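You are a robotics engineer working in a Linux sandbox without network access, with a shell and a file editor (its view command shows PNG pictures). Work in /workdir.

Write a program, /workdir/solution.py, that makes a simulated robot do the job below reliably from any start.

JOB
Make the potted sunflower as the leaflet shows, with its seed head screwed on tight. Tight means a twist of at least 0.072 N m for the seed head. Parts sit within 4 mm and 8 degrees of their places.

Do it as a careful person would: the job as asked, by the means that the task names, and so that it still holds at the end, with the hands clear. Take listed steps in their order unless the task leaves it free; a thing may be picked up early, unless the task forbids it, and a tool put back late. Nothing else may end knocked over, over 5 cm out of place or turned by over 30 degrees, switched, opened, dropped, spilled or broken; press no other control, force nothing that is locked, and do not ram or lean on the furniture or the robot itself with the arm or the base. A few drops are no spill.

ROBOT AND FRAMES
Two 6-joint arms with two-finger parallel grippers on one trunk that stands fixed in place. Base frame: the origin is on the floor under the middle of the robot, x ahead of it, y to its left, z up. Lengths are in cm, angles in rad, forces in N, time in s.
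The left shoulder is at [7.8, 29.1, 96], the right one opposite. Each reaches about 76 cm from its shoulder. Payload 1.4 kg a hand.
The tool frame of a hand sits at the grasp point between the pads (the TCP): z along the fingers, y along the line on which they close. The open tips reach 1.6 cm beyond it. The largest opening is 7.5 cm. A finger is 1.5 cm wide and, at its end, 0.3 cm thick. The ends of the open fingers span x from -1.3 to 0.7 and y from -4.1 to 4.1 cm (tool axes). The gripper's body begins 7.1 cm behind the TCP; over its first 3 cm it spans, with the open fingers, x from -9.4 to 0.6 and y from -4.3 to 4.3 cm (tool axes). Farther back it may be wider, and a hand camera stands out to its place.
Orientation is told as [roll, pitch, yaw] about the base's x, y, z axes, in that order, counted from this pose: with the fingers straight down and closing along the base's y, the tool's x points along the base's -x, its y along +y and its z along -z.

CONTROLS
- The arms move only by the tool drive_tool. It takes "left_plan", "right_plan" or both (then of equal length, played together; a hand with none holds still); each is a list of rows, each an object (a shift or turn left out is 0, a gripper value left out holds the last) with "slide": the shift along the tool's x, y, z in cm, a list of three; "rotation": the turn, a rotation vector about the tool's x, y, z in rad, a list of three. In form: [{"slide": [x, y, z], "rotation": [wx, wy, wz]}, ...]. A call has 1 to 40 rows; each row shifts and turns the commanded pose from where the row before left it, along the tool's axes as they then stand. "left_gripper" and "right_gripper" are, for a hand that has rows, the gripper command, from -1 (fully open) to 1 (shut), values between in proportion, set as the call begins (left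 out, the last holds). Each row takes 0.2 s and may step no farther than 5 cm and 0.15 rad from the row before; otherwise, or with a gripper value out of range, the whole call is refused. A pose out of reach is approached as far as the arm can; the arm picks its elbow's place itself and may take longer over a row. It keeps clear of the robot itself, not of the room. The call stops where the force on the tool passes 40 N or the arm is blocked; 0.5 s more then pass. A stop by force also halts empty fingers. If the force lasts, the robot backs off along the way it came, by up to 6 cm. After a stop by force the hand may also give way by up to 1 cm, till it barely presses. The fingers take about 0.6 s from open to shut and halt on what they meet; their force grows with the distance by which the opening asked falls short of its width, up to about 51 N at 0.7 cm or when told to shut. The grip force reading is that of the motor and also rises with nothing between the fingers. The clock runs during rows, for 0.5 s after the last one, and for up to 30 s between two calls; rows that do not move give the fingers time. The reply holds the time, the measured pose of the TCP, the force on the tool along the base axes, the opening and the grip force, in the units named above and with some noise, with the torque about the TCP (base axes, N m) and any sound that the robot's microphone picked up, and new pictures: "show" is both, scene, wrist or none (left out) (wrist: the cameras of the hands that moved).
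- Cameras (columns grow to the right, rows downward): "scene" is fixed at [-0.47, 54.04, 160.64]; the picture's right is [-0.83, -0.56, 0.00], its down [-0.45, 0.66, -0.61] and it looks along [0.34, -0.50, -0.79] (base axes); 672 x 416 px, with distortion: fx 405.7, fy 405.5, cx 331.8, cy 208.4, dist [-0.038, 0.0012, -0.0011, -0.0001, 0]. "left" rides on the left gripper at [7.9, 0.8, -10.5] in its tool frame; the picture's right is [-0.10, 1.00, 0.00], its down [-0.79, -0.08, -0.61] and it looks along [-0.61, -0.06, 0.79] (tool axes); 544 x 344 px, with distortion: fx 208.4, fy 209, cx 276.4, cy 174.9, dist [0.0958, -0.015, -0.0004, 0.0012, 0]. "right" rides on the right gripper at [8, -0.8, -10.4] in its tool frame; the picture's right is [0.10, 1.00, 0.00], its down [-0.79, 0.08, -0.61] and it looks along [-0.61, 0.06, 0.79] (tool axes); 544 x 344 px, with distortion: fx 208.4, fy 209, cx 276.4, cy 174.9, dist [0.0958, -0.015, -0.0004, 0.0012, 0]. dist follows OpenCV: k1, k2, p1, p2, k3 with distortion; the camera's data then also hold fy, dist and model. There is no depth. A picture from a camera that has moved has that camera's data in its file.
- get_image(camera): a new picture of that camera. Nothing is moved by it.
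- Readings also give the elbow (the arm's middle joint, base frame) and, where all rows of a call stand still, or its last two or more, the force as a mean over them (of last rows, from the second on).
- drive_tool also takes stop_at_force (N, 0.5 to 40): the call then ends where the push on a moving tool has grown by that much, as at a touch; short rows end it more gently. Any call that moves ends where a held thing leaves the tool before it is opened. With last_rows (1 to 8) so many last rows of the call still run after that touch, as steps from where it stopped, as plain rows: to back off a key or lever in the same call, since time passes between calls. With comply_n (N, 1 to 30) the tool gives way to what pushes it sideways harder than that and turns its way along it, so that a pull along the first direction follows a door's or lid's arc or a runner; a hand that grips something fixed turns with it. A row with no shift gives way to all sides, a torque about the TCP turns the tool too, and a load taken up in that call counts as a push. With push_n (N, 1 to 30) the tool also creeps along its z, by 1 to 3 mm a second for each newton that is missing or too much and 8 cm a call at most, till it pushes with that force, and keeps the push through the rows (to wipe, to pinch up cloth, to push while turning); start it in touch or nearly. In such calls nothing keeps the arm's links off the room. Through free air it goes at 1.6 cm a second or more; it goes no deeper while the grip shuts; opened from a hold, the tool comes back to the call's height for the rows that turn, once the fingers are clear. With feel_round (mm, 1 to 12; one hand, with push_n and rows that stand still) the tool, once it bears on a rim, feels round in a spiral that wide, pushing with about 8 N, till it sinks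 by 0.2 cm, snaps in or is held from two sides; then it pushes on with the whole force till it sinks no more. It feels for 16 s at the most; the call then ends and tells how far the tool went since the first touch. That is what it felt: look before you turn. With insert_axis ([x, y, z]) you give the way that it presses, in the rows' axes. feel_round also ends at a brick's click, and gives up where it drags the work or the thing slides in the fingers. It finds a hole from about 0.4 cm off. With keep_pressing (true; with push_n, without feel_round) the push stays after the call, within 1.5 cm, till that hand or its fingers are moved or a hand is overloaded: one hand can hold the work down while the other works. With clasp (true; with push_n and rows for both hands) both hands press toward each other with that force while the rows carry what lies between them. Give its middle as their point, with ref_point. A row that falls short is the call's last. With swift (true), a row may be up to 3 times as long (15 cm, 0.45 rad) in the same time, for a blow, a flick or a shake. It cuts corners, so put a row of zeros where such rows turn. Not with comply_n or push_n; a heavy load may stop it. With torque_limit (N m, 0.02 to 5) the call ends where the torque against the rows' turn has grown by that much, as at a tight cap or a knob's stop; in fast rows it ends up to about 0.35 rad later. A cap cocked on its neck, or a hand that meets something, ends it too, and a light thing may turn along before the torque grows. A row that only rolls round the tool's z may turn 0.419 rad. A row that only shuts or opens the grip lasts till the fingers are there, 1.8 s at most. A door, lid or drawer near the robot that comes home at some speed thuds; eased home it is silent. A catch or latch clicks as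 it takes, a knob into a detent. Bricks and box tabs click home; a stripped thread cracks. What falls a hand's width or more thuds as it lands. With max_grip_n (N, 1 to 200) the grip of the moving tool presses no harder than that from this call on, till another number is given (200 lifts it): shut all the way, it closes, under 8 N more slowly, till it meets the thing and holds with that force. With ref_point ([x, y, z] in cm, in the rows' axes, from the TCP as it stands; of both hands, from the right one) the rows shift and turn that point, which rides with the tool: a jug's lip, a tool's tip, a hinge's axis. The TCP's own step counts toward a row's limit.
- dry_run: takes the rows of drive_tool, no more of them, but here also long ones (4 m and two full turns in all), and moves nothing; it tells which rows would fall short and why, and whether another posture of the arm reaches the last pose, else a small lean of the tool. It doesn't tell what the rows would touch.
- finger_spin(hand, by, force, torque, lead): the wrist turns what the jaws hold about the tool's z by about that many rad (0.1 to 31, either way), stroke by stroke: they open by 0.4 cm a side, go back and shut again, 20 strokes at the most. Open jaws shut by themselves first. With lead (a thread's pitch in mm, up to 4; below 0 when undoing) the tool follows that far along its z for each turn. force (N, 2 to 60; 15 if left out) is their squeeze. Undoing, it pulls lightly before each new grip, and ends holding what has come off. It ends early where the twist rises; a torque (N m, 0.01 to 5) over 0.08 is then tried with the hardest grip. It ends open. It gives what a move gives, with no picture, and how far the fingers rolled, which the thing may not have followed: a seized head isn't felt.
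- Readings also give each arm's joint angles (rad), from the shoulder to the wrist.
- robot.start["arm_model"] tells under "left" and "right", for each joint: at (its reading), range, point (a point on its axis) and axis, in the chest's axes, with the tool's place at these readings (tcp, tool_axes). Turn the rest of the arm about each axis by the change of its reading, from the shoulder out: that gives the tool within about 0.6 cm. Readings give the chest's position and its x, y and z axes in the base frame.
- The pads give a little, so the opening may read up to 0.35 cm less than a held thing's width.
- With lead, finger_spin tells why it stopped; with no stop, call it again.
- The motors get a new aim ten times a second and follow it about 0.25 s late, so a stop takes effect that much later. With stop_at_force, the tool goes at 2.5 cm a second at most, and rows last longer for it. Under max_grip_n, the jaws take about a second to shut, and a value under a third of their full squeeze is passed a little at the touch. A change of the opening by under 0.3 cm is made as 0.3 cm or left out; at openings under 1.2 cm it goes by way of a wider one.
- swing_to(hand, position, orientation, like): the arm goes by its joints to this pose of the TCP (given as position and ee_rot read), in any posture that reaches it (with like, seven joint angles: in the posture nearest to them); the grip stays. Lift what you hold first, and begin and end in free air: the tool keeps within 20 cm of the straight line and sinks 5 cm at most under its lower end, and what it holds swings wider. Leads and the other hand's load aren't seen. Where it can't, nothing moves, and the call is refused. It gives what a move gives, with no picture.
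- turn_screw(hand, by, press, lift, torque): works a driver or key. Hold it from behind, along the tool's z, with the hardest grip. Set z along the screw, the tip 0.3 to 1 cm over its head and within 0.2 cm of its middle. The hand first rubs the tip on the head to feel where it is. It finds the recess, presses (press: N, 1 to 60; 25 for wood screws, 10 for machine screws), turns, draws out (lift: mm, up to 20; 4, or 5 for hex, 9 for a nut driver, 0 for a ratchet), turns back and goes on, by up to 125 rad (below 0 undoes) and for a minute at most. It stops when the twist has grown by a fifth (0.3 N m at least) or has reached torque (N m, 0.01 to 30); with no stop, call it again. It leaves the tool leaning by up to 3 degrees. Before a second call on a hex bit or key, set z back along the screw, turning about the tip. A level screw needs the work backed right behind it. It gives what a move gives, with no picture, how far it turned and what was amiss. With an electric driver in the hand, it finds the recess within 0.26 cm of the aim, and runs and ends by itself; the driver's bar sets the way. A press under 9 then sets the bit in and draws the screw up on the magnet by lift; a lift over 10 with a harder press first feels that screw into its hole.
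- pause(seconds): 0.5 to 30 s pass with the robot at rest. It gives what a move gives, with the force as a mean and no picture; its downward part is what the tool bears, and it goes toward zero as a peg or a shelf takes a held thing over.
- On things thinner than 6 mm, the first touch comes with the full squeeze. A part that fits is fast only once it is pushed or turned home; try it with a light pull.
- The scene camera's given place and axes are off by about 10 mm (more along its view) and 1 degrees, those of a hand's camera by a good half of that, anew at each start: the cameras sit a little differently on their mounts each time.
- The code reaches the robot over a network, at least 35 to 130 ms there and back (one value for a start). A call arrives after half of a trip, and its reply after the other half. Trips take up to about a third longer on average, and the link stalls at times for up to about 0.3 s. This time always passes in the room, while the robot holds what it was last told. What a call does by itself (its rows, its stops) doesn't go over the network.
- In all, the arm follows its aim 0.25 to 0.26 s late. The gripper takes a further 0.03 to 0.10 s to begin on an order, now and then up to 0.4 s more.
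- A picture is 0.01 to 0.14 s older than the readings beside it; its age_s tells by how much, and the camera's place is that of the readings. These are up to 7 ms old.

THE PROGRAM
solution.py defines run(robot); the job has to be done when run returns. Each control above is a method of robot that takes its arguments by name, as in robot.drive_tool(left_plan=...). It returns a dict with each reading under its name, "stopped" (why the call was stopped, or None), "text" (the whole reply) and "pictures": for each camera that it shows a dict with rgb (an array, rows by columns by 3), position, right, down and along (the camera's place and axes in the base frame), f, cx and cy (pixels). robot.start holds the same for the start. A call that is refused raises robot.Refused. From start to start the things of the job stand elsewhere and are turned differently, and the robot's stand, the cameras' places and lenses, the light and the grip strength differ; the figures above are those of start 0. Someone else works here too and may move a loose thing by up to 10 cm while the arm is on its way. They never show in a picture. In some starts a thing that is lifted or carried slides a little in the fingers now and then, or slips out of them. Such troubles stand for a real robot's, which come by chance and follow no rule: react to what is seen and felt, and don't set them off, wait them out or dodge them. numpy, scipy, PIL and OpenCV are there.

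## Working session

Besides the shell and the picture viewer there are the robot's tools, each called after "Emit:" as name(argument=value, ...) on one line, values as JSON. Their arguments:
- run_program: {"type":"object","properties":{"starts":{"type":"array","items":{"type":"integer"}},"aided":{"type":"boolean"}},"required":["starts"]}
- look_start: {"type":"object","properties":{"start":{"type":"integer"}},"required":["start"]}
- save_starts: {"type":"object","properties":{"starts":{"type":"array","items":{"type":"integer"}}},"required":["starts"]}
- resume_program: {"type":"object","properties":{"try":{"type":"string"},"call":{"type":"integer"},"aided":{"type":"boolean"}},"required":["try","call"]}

Start 0 reads:
clock: 0.0
left_position: [28.84, 16.97, 100.65]
left_ee_rot: [0.005, -0.005, -0.01]
left_ft_force: [-0.4, -0.3, -0.2]
left_moment: [0.01, 0.01, 0.0]
left_grip_width: 7.49
left_grip_force: 0.0
left_joint angles: [0.452, 0.115, 0.0, 1.597, 1.426, 1.578, 0.442]
left_elbow: [10.51, 27.79, 122.2]
right_position: [28.83, -42.53, 100.51]
right_ee_rot: [-0.002, 0.005, -0.009]
right_ft_force: [-0.6, 0.2, 0.5]
right_moment: [0.07, -0.02, 0.02]
right_grip_width: 7.49
right_grip_force: 0.0
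right_joint angles: [-0.431, 0.113, 0.0, 1.607, 1.426, 1.574, -0.422]
right_elbow: [10.5, -32.1, 122.19]
chest position: [-0.01, -0.01, 95.99]
chest axes: [[1.0, -0.0002, 0.0], [0.0002, 1.0, 0.0], [0.0, 0.0, 1.0]]
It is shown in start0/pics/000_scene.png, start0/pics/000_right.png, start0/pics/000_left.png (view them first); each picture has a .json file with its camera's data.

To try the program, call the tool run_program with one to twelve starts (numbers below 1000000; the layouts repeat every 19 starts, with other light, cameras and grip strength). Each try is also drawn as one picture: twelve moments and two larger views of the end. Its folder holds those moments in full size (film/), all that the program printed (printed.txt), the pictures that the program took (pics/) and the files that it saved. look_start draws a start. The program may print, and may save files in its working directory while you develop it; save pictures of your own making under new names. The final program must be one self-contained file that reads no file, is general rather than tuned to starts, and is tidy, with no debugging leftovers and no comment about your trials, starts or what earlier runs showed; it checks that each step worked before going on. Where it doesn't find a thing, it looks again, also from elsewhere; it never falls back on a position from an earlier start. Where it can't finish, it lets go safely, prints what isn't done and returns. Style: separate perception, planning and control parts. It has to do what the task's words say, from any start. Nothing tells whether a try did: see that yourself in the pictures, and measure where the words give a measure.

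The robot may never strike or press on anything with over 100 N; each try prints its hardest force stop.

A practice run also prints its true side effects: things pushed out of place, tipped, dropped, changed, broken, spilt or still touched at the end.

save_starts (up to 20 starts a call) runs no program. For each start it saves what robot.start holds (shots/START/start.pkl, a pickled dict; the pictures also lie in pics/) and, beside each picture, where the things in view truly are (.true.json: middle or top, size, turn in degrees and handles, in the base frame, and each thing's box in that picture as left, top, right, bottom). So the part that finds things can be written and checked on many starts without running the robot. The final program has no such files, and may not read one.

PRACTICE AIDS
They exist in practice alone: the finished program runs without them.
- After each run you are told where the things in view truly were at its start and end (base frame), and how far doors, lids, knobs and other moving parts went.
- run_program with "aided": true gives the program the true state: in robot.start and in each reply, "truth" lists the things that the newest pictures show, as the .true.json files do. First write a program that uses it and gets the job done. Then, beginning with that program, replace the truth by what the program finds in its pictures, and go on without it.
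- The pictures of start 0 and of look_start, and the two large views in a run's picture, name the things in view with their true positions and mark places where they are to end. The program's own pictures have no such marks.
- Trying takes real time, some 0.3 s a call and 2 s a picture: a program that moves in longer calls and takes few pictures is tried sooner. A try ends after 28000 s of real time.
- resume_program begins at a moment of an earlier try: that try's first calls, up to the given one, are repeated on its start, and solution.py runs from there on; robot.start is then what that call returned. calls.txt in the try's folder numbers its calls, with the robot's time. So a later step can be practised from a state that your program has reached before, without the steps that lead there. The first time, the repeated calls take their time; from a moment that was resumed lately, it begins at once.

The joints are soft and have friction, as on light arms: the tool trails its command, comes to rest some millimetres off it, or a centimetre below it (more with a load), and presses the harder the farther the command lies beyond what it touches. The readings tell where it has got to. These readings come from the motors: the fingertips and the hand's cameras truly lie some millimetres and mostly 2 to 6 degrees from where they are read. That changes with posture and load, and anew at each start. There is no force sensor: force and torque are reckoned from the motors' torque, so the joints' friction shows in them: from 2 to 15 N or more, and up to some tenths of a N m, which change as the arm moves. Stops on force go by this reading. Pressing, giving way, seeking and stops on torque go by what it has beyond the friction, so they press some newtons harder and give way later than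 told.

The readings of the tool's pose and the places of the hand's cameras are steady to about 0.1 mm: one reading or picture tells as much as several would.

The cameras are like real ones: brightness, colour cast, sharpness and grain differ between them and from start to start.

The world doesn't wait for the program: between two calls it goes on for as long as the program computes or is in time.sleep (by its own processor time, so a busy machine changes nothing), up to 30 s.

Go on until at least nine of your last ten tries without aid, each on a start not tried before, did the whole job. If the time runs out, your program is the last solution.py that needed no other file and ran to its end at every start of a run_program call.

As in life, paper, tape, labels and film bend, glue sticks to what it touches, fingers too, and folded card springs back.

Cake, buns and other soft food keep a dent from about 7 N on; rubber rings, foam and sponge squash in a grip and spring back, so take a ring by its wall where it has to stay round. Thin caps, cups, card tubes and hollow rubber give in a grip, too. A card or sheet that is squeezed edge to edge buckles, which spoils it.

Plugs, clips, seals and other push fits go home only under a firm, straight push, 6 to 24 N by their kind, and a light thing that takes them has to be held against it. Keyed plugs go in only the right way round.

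```bash
cd /workdir; ls -laR . | head -50; cat start0/pics/*.json; nproc; python3 -V; pip list 2>/dev/null
```

```text
.:
total 16
drwxr-xr-x  4 agent agent 4096 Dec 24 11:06 .
drwxr-xr-x 22 root  root  4096 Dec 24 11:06 ..
drwxr-xr-x  2 agent agent 4096 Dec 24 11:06 pics
drwxr-xr-x  3 agent agent 4096 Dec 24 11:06 start0

./pics:
total 8
drwxr-xr-x 2 agent agent 4096 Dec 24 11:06 .
drwxr-xr-x 4 agent agent 4096 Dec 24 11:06 ..

./start0:
total 12
drwxr-xr-x 3 agent agent 4096 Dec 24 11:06 .
drwxr-xr-x 4 agent agent 4096 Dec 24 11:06 ..
drwxr-xr-x 2 agent agent 4096 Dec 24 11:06 pics

./start0/pics:
total 944
drwxr-xr-x 2 agent agent   4096 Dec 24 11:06 .
drwxr-xr-x 3 agent agent   4096 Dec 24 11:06 ..
-rw-r--r-- 1 agent agent    274 Jan  1  1970 000_left.json
-rw-r--r-- 1 agent agent 249488 Jan  1  1970 000_left.png
-rw-r--r-- 1 agent agent    276 Jan  1  1970 000_right.json
-rw-r--r-- 1 agent agent 267885 Jan  1  1970 000_right.png
-rw-r--r-- 1 agent agent    276 Jan  1  1970 000_scene.json
-rw-r--r-- 1 agent agent 423481 Jan  1  1970 000_scene.png
{"position": [20.88, 17.73, 111.1], "right": [0.1082, 0.9941, 0.0052], "down": [0.7823, -0.0883, 0.6167], "along": [0.6135, -0.0626, -0.7871], "f": 208.4, "cx": 276.4, "cy": 174.9, "fy": 209.0, "dist": [0.0958, -0.015, -0.0004, 0.0012, 0], "model": "radial", "age_s": 0.021}{"position": [20.89, -43.18, 111.03], "right": [-0.0886, 0.9961, -0.0017], "down": [0.7905, 0.0714, 0.6083], "along": [0.6059, 0.0526, -0.7938], "f": 208.4, "cx": 276.4, "cy": 174.9, "fy": 209.0, "dist": [0.0958, -0.015, -0.0004, 0.0012, 0], "model": "radial", "age_s": 0.049}{"position": [-0.47, 54.04, 160.64], "right": [-0.8266, -0.5628, 0.0], "down": [-0.4463, 0.6556, -0.6091], "along": [0.3428, -0.5035, -0.7931], "f": 405.7, "cx": 331.8, "cy": 208.4, "fy":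 405.5, "dist": [-0.038, 0.0012, -0.0011, -0.0001, 0], "model": "radial", "age_s": 0.034}2
Python 3.13.15
```

View /workdir/start0/pics/000_scene.png

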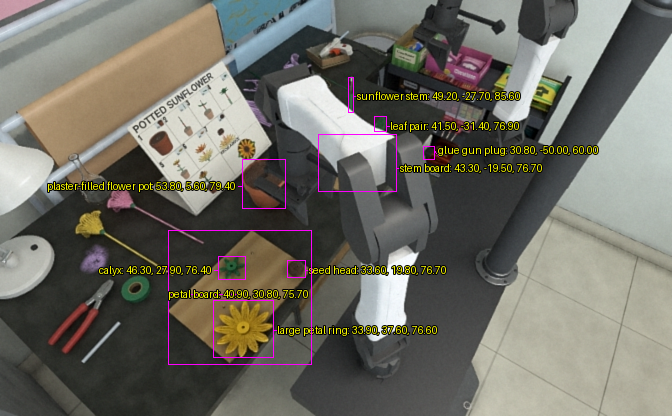

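View /workdir/start0/pics/000_right.png

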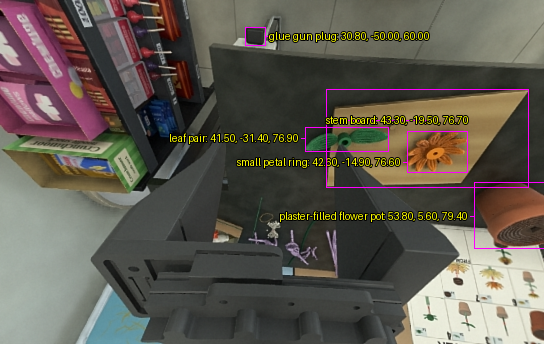

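View /workdir/start0/pics/000_left.png

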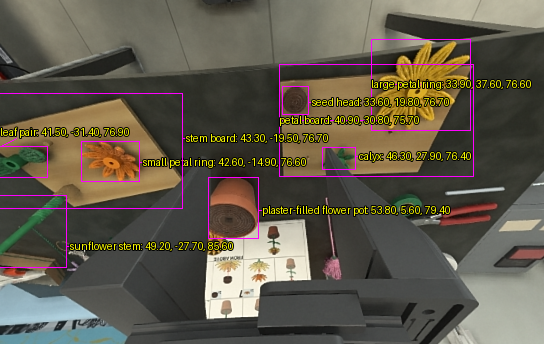

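Emit:
save_starts(starts=[0,1,2,3,4,5,6,7,8,9,10,11,12,13,14,15,16,17,18])

```text
shots/0: start.pkl, pics/000_scene.true.json, pics/000_right.true.json, pics/000_left.true.json
shots/1: start.pkl, pics/000_scene.true.json, pics/000_right.true.json, pics/000_left.true.json
shots/2: start.pkl, pics/000_scene.true.json, pics/000_right.true.json, pics/000_left.true.json
shots/3: start.pkl, pics/000_scene.true.json, pics/000_right.true.json, pics/000_left.true.json
shots/4: start.pkl, pics/000_scene.true.json, pics/000_right.true.json, pics/000_left.true.json
shots/5: start.pkl, pics/000_scene.true.json, pics/000_right.true.json, pics/000_left.true.json
shots/6: start.pkl, pics/000_scene.true.json, pics/000_right.true.json, pics/000_left.true.json
shots/7: start.pkl, pics/000_scene.true.json, pics/000_right.true.json, pics/000_left.true.json
shots/8: start.pkl, pics/000_scene.true.json, pics/000_right.true.json, pics/000_left.true.json
shots/9: start.pkl, pics/000_scene.true.json, pics/000_right.true.json, pics/000_left.true.json
shots/10: start.pkl, pics/000_scene.true.json, pics/000_right.true.json, pics/000_left.true.json
shots/11: start.pkl, pics/000_scene.true.json, pics/000_right.true.json, pics/000_left.true.json
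shots/12: start.pkl, pics/000_scene.true.json, pics/000_right.true.json, pics/000_left.true.json
shots/13: start.pkl, pics/000_scene.true.json, pics/000_right.true.json, pics/000_left.true.json
shots/14: start.pkl, pics/000_scene.true.json, pics/000_right.true.json, pics/000_left.true.json
shots/15: start.pkl, pics/000_scene.true.json, pics/000_right.true.json, pics/000_left.true.json
shots/16: start.pkl, pics/000_scene.true.json, pics/000_right.true.json, pics/000_left.true.json
shots/17: start.pkl, pics/000_scene.true.json, pics/000_right.true.json, pics/000_left.true.json
shots/18: start.pkl, pics/000_scene.true.json, pics/000_right.true.json, pics/000_left.true.json
```

```bash
cd /workdir; ls -R shots | head -40; python3 -c "
import numpy, scipy, cv2, PIL; print(numpy.__version__, scipy.__version__, cv2.__version__, PIL.__version__)"; python3 -c "import matplotlib; print(matplotlib.__version__)"; free -g
```

```text
shots:
0
1
10
11
12
13
14
15
16
17
18
2
3
4
5
6
7
8
9

shots/0:
pics
start.pkl

shots/0/pics:
000_left.json
000_left.png
000_left.true.json
000_right.json
000_right.png
000_right.true.json
000_scene.json
000_scene.png
000_scene.true.json

shots/1:
pics
start.pkl

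2.3.5 1.16.1 4.12.0 12.3.0
               total        used        free      shared  buff/cache   available
Mem:               3           0           3           0           0           3
Swap:              0           0           0Traceback (most recent call last):
  File "<string>", line 1, in <module>
    import matplotlib; print(matplotlib.__version__)
    ^^^^^^^^^^^^^^^^^
ModuleNotFoundError: No module named 'matplotlib'
```

```bash
cd /workdir; cat shots/0/pics/000_scene.true.json; echo; cat shots/0/pics/000_left.true.json; echo; python3 -c "
import pickle
s=pickle.load(open('shots/0/start.pkl','rb'))
for k,v in s.items():
    if k=='pictures':
        for c,p in v.items(): print(c,{a:(b if a!='rgb' else b.shape) for a,b in p.items()})
    else: print(k,':',v)
"
```

```text
{"time_s": 0.0, "things": [{"name": "plaster-filled flower pot", "centre": [53.8, 5.6, 79.4], "size": [11.4, 11.4, 8.8], "yaw": 78.0, "tilt": 0, "foot_top_z": [75.0, 83.8], "box": [242, 159, 285, 208]}, {"name": "sunflower stem", "centre": [49.2, -27.7, 85.6], "size": [1.7, 1.7, 19.6], "yaw": -81.0, "tilt": 0, "foot_top_z": [75.8, 95.4], "box": [348, 77, 353, 112]}, {"name": "leaf pair", "centre": [41.5, -31.4, 76.9], "size": [14.4, 3.4, 2.2], "yaw": -75.0, "tilt": 0, "foot_top_z": [75.8, 78.0], "box": [374, 116, 386, 131]}, {"name": "calyx", "centre": [46.3, 27.9, 76.4], "size": [6.4, 5.7, 1.2], "yaw": -73.0, "tilt": 0, "foot_top_z": [75.8, 77.0], "box": [218, 256, 245, 279]}, {"name": "large petal ring", "centre": [33.9, 37.6, 76.6], "size": [12.4, 12.4, 1.7], "yaw": 8.0, "tilt": 0, "foot_top_z": [75.8, 77.5], "box": [213, 300, 273, 357]}, {"name": "small petal ring", "centre": [42.6, -14.9, 76.6], "size": [9.2, 8.8, 1.7], "yaw": 26.0, "tilt": 0, "foot_top_z": [75.8, 77.5]}, {"name": "seed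 head", "centre": [33.6, 19.8, 76.7], "size": [4.0, 4.0, 1.9], "yaw": 76.0, "tilt": 0, "foot_top_z": [75.8, 77.7], "box": [287, 260, 305, 277]}, {"name": "petal board", "centre": [40.9, 30.8, 75.7], "size": [27.0, 19.0, 1.5], "yaw": -92.0, "tilt": 0, "foot_top_z": [75.0, 76.5], "box": [168, 230, 311, 364]}, {"name": "stem board", "centre": [43.3, -19.5, 76.7], "size": [27.0, 19.0, 3.5], "yaw": -81.0, "tilt": 0, "foot_top_z": [75.0, 78.5], "box": [318, 134, 396, 191]}, {"name": "glue gun plug", "centre": [30.8, -50.0, 60.0], "size": [3.6, 2.0, 4.5], "yaw": -90.0, "tilt": 90, "foot_top_z": [59.0, 61.0], "box": [423, 146, 434, 159]}]}
{"time_s": 0.0, "things": [{"name": "plaster-filled flower pot", "centre": [53.8, 5.6, 79.4], "size": [11.4, 11.4, 8.8], "yaw": 78.0, "tilt": 0, "foot_top_z": [75.0, 83.8], "box": [208, 177, 258, 238]}, {"name": "sunflower stem", "centre": [49.2, -27.7, 85.6], "size": [1.7, 1.7, 19.6], "yaw": -81.0, "tilt": 0, "foot_top_z": [75.8, 95.4], "box": [-16, 195, 66, 267]}, {"name": "leaf pair", "centre": [41.5, -31.4, 76.9], "size": [14.4, 3.4, 2.2], "yaw": -75.0, "tilt": 0, "foot_top_z": [75.8, 78.0], "box": [-14, 146, 47, 177]}, {"name": "calyx", "centre": [46.3, 27.9, 76.4], "size": [6.4, 5.7, 1.2], "yaw": -73.0, "tilt": 0, "foot_top_z": [75.8, 77.0], "box": [322, 147, 355, 169]}, {"name": "large petal ring", "centre": [33.9, 37.6, 76.6], "size": [12.4, 12.4, 1.7], "yaw": 8.0, "tilt": 0, "foot_top_z": [75.8, 77.5], "box": [371, 39, 470, 130]}, {"name": "small petal ring", "centre": [42.6, -14.9, 76.6], "size": [9.2, 8.8, 1.7], "yaw": 26.0, "tilt": 0, "foot_top_z": [75.8, 77.5], "box": [81, 141, 139, 181]}, {"name": "seed head", "centre": [33.6, 19.8, 76.7], "size": [4.0, 4.0, 1.9], "yaw": 76.0, "tilt": 0, "foot_top_z": [75.8, 77.7], "box": [282, 86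, 308, 114]}, {"name": "petal board", "centre": [40.9, 30.8, 75.7], "size": [27.0, 19.0, 1.5], "yaw": -92.0, "tilt": 0, "foot_top_z": [75.0, 76.5], "box": [279, 64, 473, 176]}, {"name": "stem board", "centre": [43.3, -19.5, 76.7], "size": [27.0, 19.0, 3.5], "yaw": -81.0, "tilt": 0, "foot_top_z": [75.0, 78.5], "box": [-16, 93, 182, 208]}, {"name": "glue gun plug", "centre": [30.8, -50.0, 60.0], "size": [3.6, 2.0, 4.5], "yaw": -90.0, "tilt": 90, "foot_top_z": [59.0, 61.0]}]}
stopped : None
text : clock: 0.0
left_position: [28.84, 16.97, 100.65]
left_ee_rot: [0.005, -0.005, -0.01]
left_ft_force: [-0.4, -0.3, -0.2]
left_moment: [0.01, 0.01, 0.0]
left_grip_width: 7.49
left_grip_force: 0.0
left_joint angles: [0.452, 0.115, 0.0, 1.597, 1.426, 1.578, 0.442]
left_elbow: [10.51, 27.79, 122.2]
right_position: [28.83, -42.53, 100.51]
right_ee_rot: [-0.002, 0.005, -0.009]
right_ft_force: [-0.6, 0.2, 0.5]
right_moment: [0.07, -0.02, 0.02]
right_grip_width: 7.49
right_grip_force: 0.0
right_joint angles: [-0.431, 0.113, 0.0, 1.607, 1.426, 1.574, -0.422]
right_elbow: [10.5, -32.1, 122.19]
chest position: [-0.01, -0.01, 95.99]
chest axes: [[1.0, -0.0002, 0.0], [0.0002, 1.0, 0.0], [0.0, 0.0, 1.0]]
clock : 0.0
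left_position : [28.84, 16.97, 100.65]
left_ee_rot : [0.005, -0.005, -0.01]
left_ft_force : [-0.4, -0.3, -0.2]
left_moment : [0.01, 0.01, 0.0]
left_grip_width : 7.49
left_grip_force : 0.0
left_joint angles : [0.452, 0.115, 0.0, 1.597, 1.426, 1.578, 0.442]
left_elbow : [10.51, 27.79, 122.2]
right_position : [28.83, -42.53, 100.51]
right_ee_rot : [-0.002, 0.005, -0.009]
right_ft_force : [-0.6, 0.2, 0.5]
right_moment : [0.07, -0.02, 0.02]
right_grip_width : 7.49
right_grip_force : 0.0
right_joint angles : [-0.431, 0.113, 0.0, 1.607, 1.426, 1.574, -0.422]
right_elbow : [10.5, -32.1, 122.19]
chest position : [-0.01, -0.01, 95.99]
chest axes : [[1.0, -0.0002, 0.0], [0.0002, 1.0, 0.0], [0.0, 0.0, 1.0]]
scene {'position': array([ -0.47,  54.04, 160.64]), 'right': array([-0.8266, -0.5628,  0.    ]), 'down': array([-0.4463,  0.6556, -0.6091]), 'along': array([ 0.3428, -0.5035, -0.7931]), 'f': 405.7, 'cx': 331.8, 'cy': 208.4, 'fy': 405.5, 'dist': array([-0.038 ,  0.0012, -0.0011, -0.0001,  0.    ]), 'model': 'radial', 'age_s': 0.034, 'rgb': (416, 672, 3)}
right {'position': array([ 20.89, -43.18, 111.03]), 'right': array([-0.0886,  0.9961, -0.0017]), 'down': array([0.7905, 0.0714, 0.6083]), 'along': array([ 0.6059,  0.0526, -0.7938]), 'f': 208.4, 'cx': 276.4, 'cy': 174.9, 'fy': 209.0, 'dist': array([ 0.0958, -0.015 , -0.0004,  0.0012,  0.    ]), 'model': 'radial', 'age_s': 0.049, 'rgb': (344, 544, 3)}
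left {'position': array([ 20.88,  17.73, 111.1 ]), 'right': array([0.1082, 0.9941, 0.0052]), 'down': array([ 0.7823, -0.0883,  0.6167]), 'along': array([ 0.6135, -0.0626, -0.7871]), 'f': 208.4, 'cx': 276.4, 'cy': 174.9, 'fy': 209.0, 'dist': array([ 0.0958, -0.015 , -0.0004,  0.0012,  0.    ]), 'model': 'radial', 'age_s': 0.021, 'rgb': (344, 544, 3)}
arm_model : {'left': {'at': [0.45117, 0.11554, 0.0, 1.59733, 1.42558, 1.5776, 0.4407], 'range': [[-2.58309, 3.01942], [-1.53589, 2.05949], [0.0, 0.0], [0.03491, 3.05433], [-1.53589, 1.53589], [0.03491, 3.10669], [-2.05949, 2.05949]], 'point': [[6.0, 30.0, -4.09], [7.8, 29.13, 0.0], [7.8, 29.13, 0.0], [10.54, 27.8, 26.22], [33.13, 16.85, 28.69], [36.71, 15.12, 21.3], [33.17, 16.86, 17.76]], 'axis': [[0.0, 0.0, -1.0], [0.436, 0.8999, 0.0], [0.0, 0.0, 0.0], [0.436, 0.8999, 0.0], [0.436, 0.8999, 0.0], [0.8999, -0.436, 0.003], [-0.0057, -0.0049, 1.0]], 'slides': [False, False, False, False, False, False, False], 'tcp': [28.85, 16.97, 4.64], 'tool_axes': [[-0.9999, 0.0105, -0.0056], [0.0104, 0.9999, 0.005], [0.0057, 0.0049, -1.0]]}, 'right': {'at': [-0.4304, 0.11345, 0.0, 1.60675, 1.42593, 1.57411, -0.42185], 'range': [[-2.58309, 3.01942], [-1.53589, 2.05949], [0.0, 0.0], [0.03491, 3.05433], [-1.53589, 1.53589], [0.03491, 3.10669], [-2.05949, 2.05949]], 'point': [[6.0, -30.0, -4.09], [7.82, -30.83, 0.0], [7.82, -30.83, 0.0], [10.54, -32.08, 26.23], [33.37, -42.56, 28.52], [36.92, -44.19, 21.1], [33.31, -42.55, 17.59]], 'axis': [[0.0, 0.0, 1.0], [0.4172, 0.9088, 0.0], [0.0, 0.0, 0.0], [0.4172, 0.9088, 0.0], [0.4172, 0.9088, 0.0], [-0.9088, 0.4172, 0.0046], [-0.0055, -0.0011, -1.0]], 'slides': [False, False, False, False, False, False, False], 'tcp': [28.84, -42.53, 4.51], 'tool_axes': [[-1.0, 0.0085, 0.0055], [0.0085, 1.0, -0.0012],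 [-0.0055, -0.0011, -1.0]]}}
```

```bash
cd /workdir; mkdir -p v; python3 -c "
import cv2, numpy as np
for g in range(0,19,6):
    ims=[cv2.imread(f'shots/{i}/pics/000_scene.png') for i in range(g,min(g+6,19))]
    while len(ims)<6: ims.append(np.zeros_like(ims[0]))
    cv2.imwrite(f'v/scenes{g}.png',np.vstack([np.hstack(ims[i:i+2]) for i in (0,2,4)]))
im=cv2.imread('shots/0/pics/000_scene.png')
cv2.imwrite('v/leaf0.png',cv2.resize(im[50:220,120:300],None,fx=6,fy=6,interpolation=cv2.INTER_CUBIC))
"
```

```text
(no output)
```

View /workdir/v/scenes0.png

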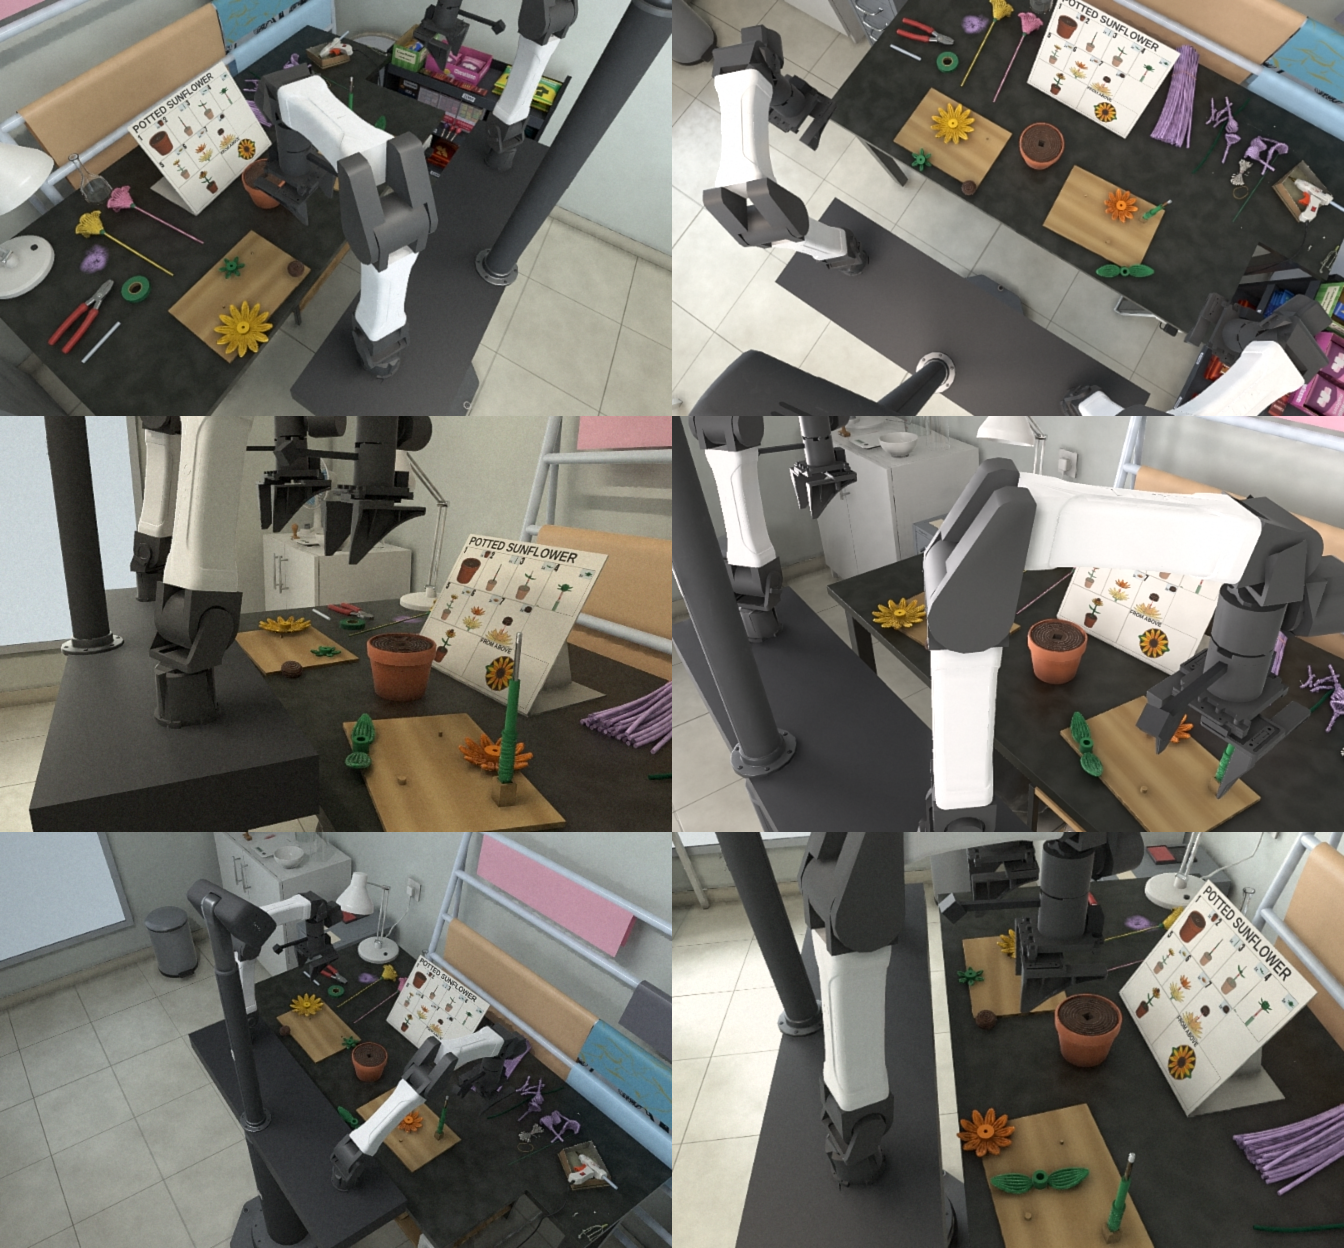

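View /workdir/v/leaf0.png

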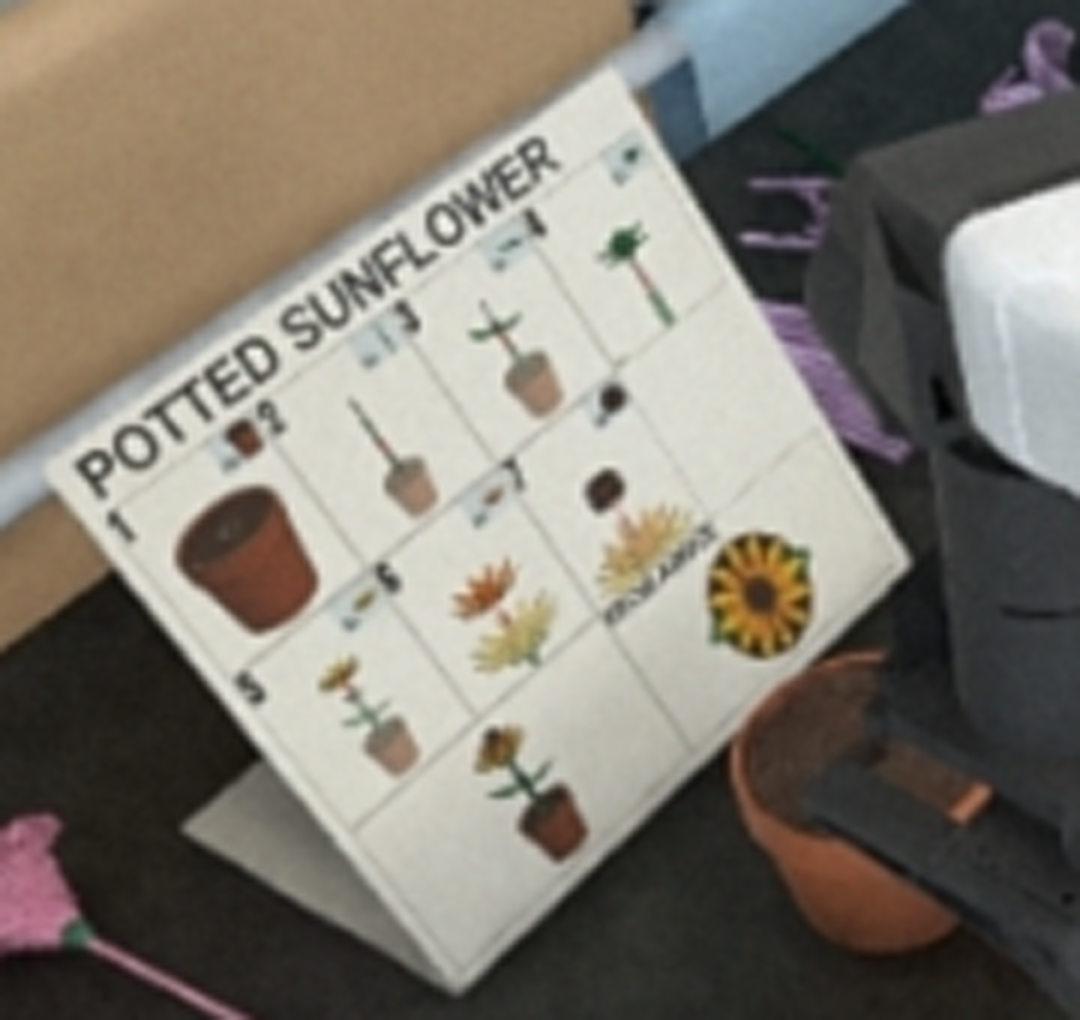

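View /workdir/v/scenes6.png

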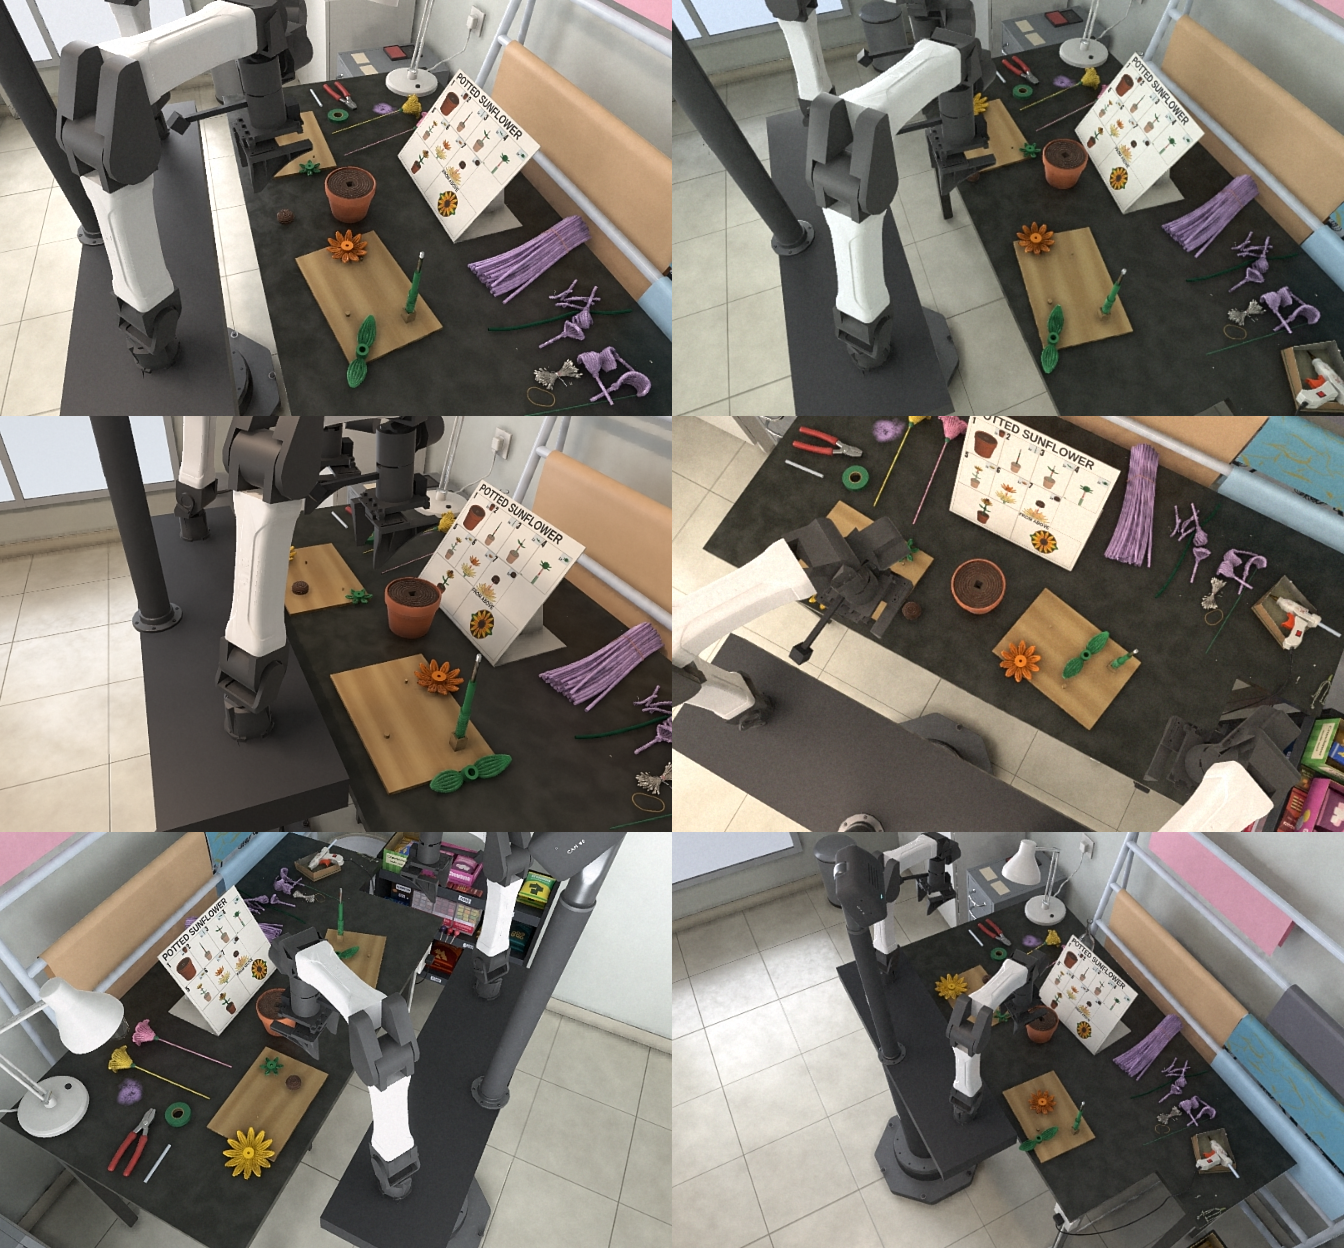

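View /workdir/v/scenes12.png

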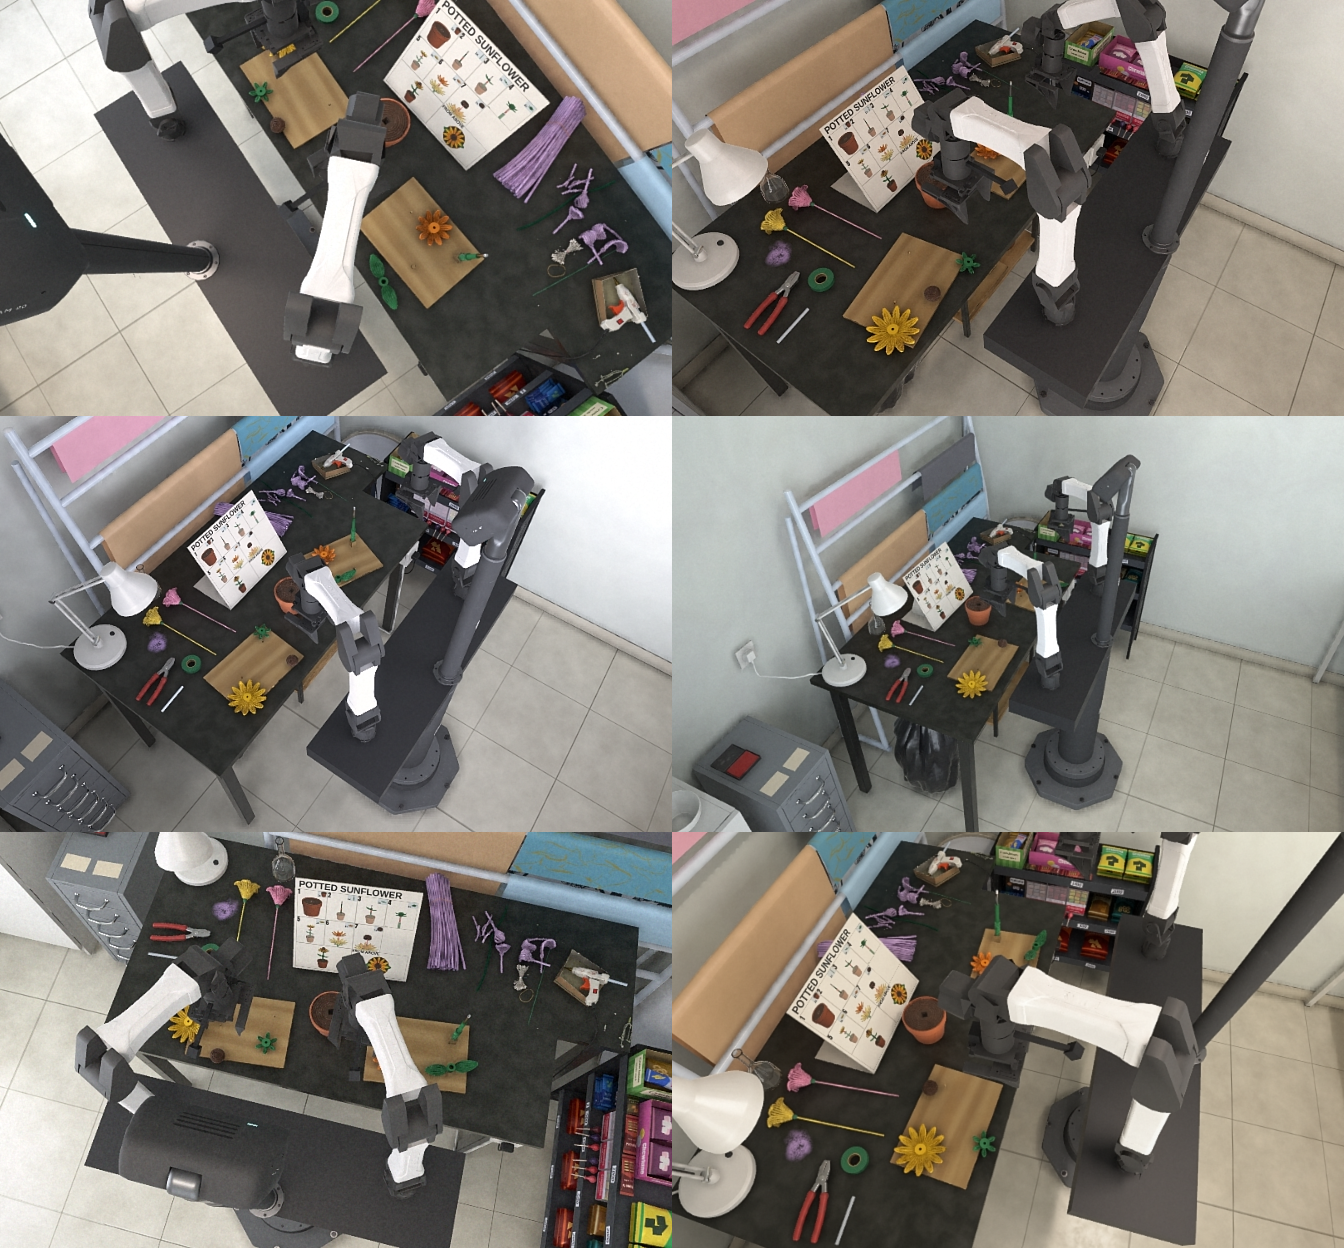

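```bash
cd /workdir; python3 -c "
import json,pickle,numpy as np
T={}
for i in range(19):
    d={}
    for c in ('scene','left','right'):
        for t in json.load(open(f'shots/{i}/pics/000_{c}.true.json'))['things']: d[t['name']]=t
    T[i]=d
names=sorted({n for d in T.values() for n in d})
for n in names:
    print(n)
    for i in range(19):
        t=T[i].get(n)
        if t and 'plug' not in n: print('  ',i,t['centre'],t['size'],t['yaw'],t['tilt'],t['foot_top_z'],{k:v for k,v in t.items() if k not in ('name','centre','size','yaw','tilt','foot_top_z','box')} or '')
for i in range(19):
    s=pickle.load(open(f'shots/{i}/start.pkl','rb'))
    p=s['pictures']
    print(i,s['left_position'],s['right_position'],s['left_ee_rot'],s['chest position'],p['scene']['position'],p['scene']['f'],p['left']['f'],p['left']['rgb'].shape,p['scene']['rgb'].shape)
"
```

```text
calyx
   0 [46.3, 27.9, 76.4] [6.4, 5.7, 1.2] -73.0 0 [75.8, 77.0] 
   1 [37.2, 34.0, 76.2] [6.4, 5.7, 1.2] 30.0 21 [74.2, 78.3] 
   2 [37.1, 10.6, 76.4] [6.4, 5.7, 1.2] -87.0 0 [75.8, 77.0] 
   3 [48.7, 16.0, 76.4] [6.4, 5.7, 1.2] -82.0 0 [75.8, 77.0] 
   4 [40.0, 18.4, 76.4] [6.4, 5.7, 1.2] -16.0 0 [75.8, 77.0] 
   5 [24.4, 19.4, 76.4] [6.4, 5.7, 1.2] -32.0 0 [75.8, 77.0] 
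   6 [41.9, 17.8, 76.4] [6.4, 5.7, 1.2] 16.0 0 [75.8, 77.0] 
   7 [56.9, 14.0, 76.4] [6.4, 5.7, 1.2] 93.0 0 [75.8, 77.0] 
   8 [38.0, 7.7, 76.4] [6.4, 5.7, 1.2] 165.0 0 [75.8, 77.0] 
   9 [50.5, 24.5, 76.4] [6.4, 5.7, 1.2] -179.0 0 [75.8, 77.0] 
   10 [47.8, 12.0, 76.4] [6.4, 5.7, 1.2] -90.0 0 [75.8, 77.0] 
   11 [37.1, 2.5, 76.4] [6.4, 5.7, 1.2] 42.0 0 [75.8, 77.0] 
   12 [29.0, 29.9, 76.4] [6.4, 5.7, 1.2] 92.0 0 [75.8, 77.0] 
   13 [33.8, 25.6, 76.1] [6.4, 5.7, 1.2] 148.0 17 [74.3, 77.9] 
   14 [54.8, 16.8, 76.4] [6.4, 5.7, 1.2] 55.0 0 [75.8, 77.0] 
   15 [45.3, 11.9, 76.4] [6.4, 5.7, 1.2] -112.0 0 [75.8, 77.0] 
   16 [34.0, 11.6, 76.4] [6.4, 5.7, 1.2] -174.0 0 [75.8, 77.0] 
   17 [37.8, 32.7, 76.2] [6.4, 5.7, 1.2] 50.0 20 [74.3, 78.2] 
   18 [31.3, 10.5, 76.0] [6.4, 5.7, 1.2] 29.0 14 [74.5, 77.6] 
glue gun cordTraceback (most recent call last):
  File "<string>", line 14, in <module>
    if t and 'plug' not in n: print('  ',i,t['centre'],t['size'],t['yaw'],t['tilt'],t['foot_top_z'],{k:v for k,v in t.items() if k not in ('name','centre','size','yaw','tilt','foot_top_z','box')} or '')
                                                       ~^^^^^^^^
KeyError: 'size'
```

```bash
cd /workdir; python3 -c "
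import json,pickle,numpy as np
T={}
for i in range(19):
    d={}
    for c in ('scene','left','right'):
        for t in json.load(open(f'shots/{i}/pics/000_{c}.true.json'))['things']: d[t['name']]=t
    T[i]=d
names=sorted({n for d in T.values() for n in d})
for n in names:
    print(n)
    if 'glue' in n or 'calyx' in n: continue
    print(' size',{tuple(T[i][n]['size']) for i in T if n in T[i]})
    for i in range(19):
        t=T[i].get(n)
        if t: print('  ',i,*t['centre'],t['yaw'],t['tilt'] or '',{k:v for k,v in t.items() if k not in ('name','centre','size','yaw','tilt','foot_top_z','box')} or '')
for i in range(19):
    s=pickle.load(open(f'shots/{i}/start.pkl','rb'))
    p=s['pictures']
    print(i,s['left_position'],s['right_position'],p['scene']['position'],p['scene']['f'],p['left']['f'],p['left']['rgb'].shape,p['scene']['rgb'].shape)
"
```

```text
calyx
glue gun cord
glue gun plug
green floral tape roll
 size {(6.2, 6.2, 1.2)}
   2 51.0 29.5 75.6 -90.0  
   5 51.0 34.5 75.6 -90.0  
   6 56.0 39.5 75.6 -90.0  
   8 51.0 34.5 75.6 -90.0  
   10 61.0 34.5 75.6 -90.0  
   11 51.0 29.5 75.6 -90.0  
   12 56.0 39.5 75.6 -90.0  
   15 56.0 34.5 75.6 -90.0  
   16 56.0 34.5 75.6 -90.0  
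   18 56.0 39.5 75.6 -90.0  
green pipe cleanerTraceback (most recent call last):
  File "<string>", line 13, in <module>
    print(' size',{tuple(T[i][n]['size']) for i in T if n in T[i]})
                         ~~~~~~~^^^^^^^^
KeyError: 'size'
```

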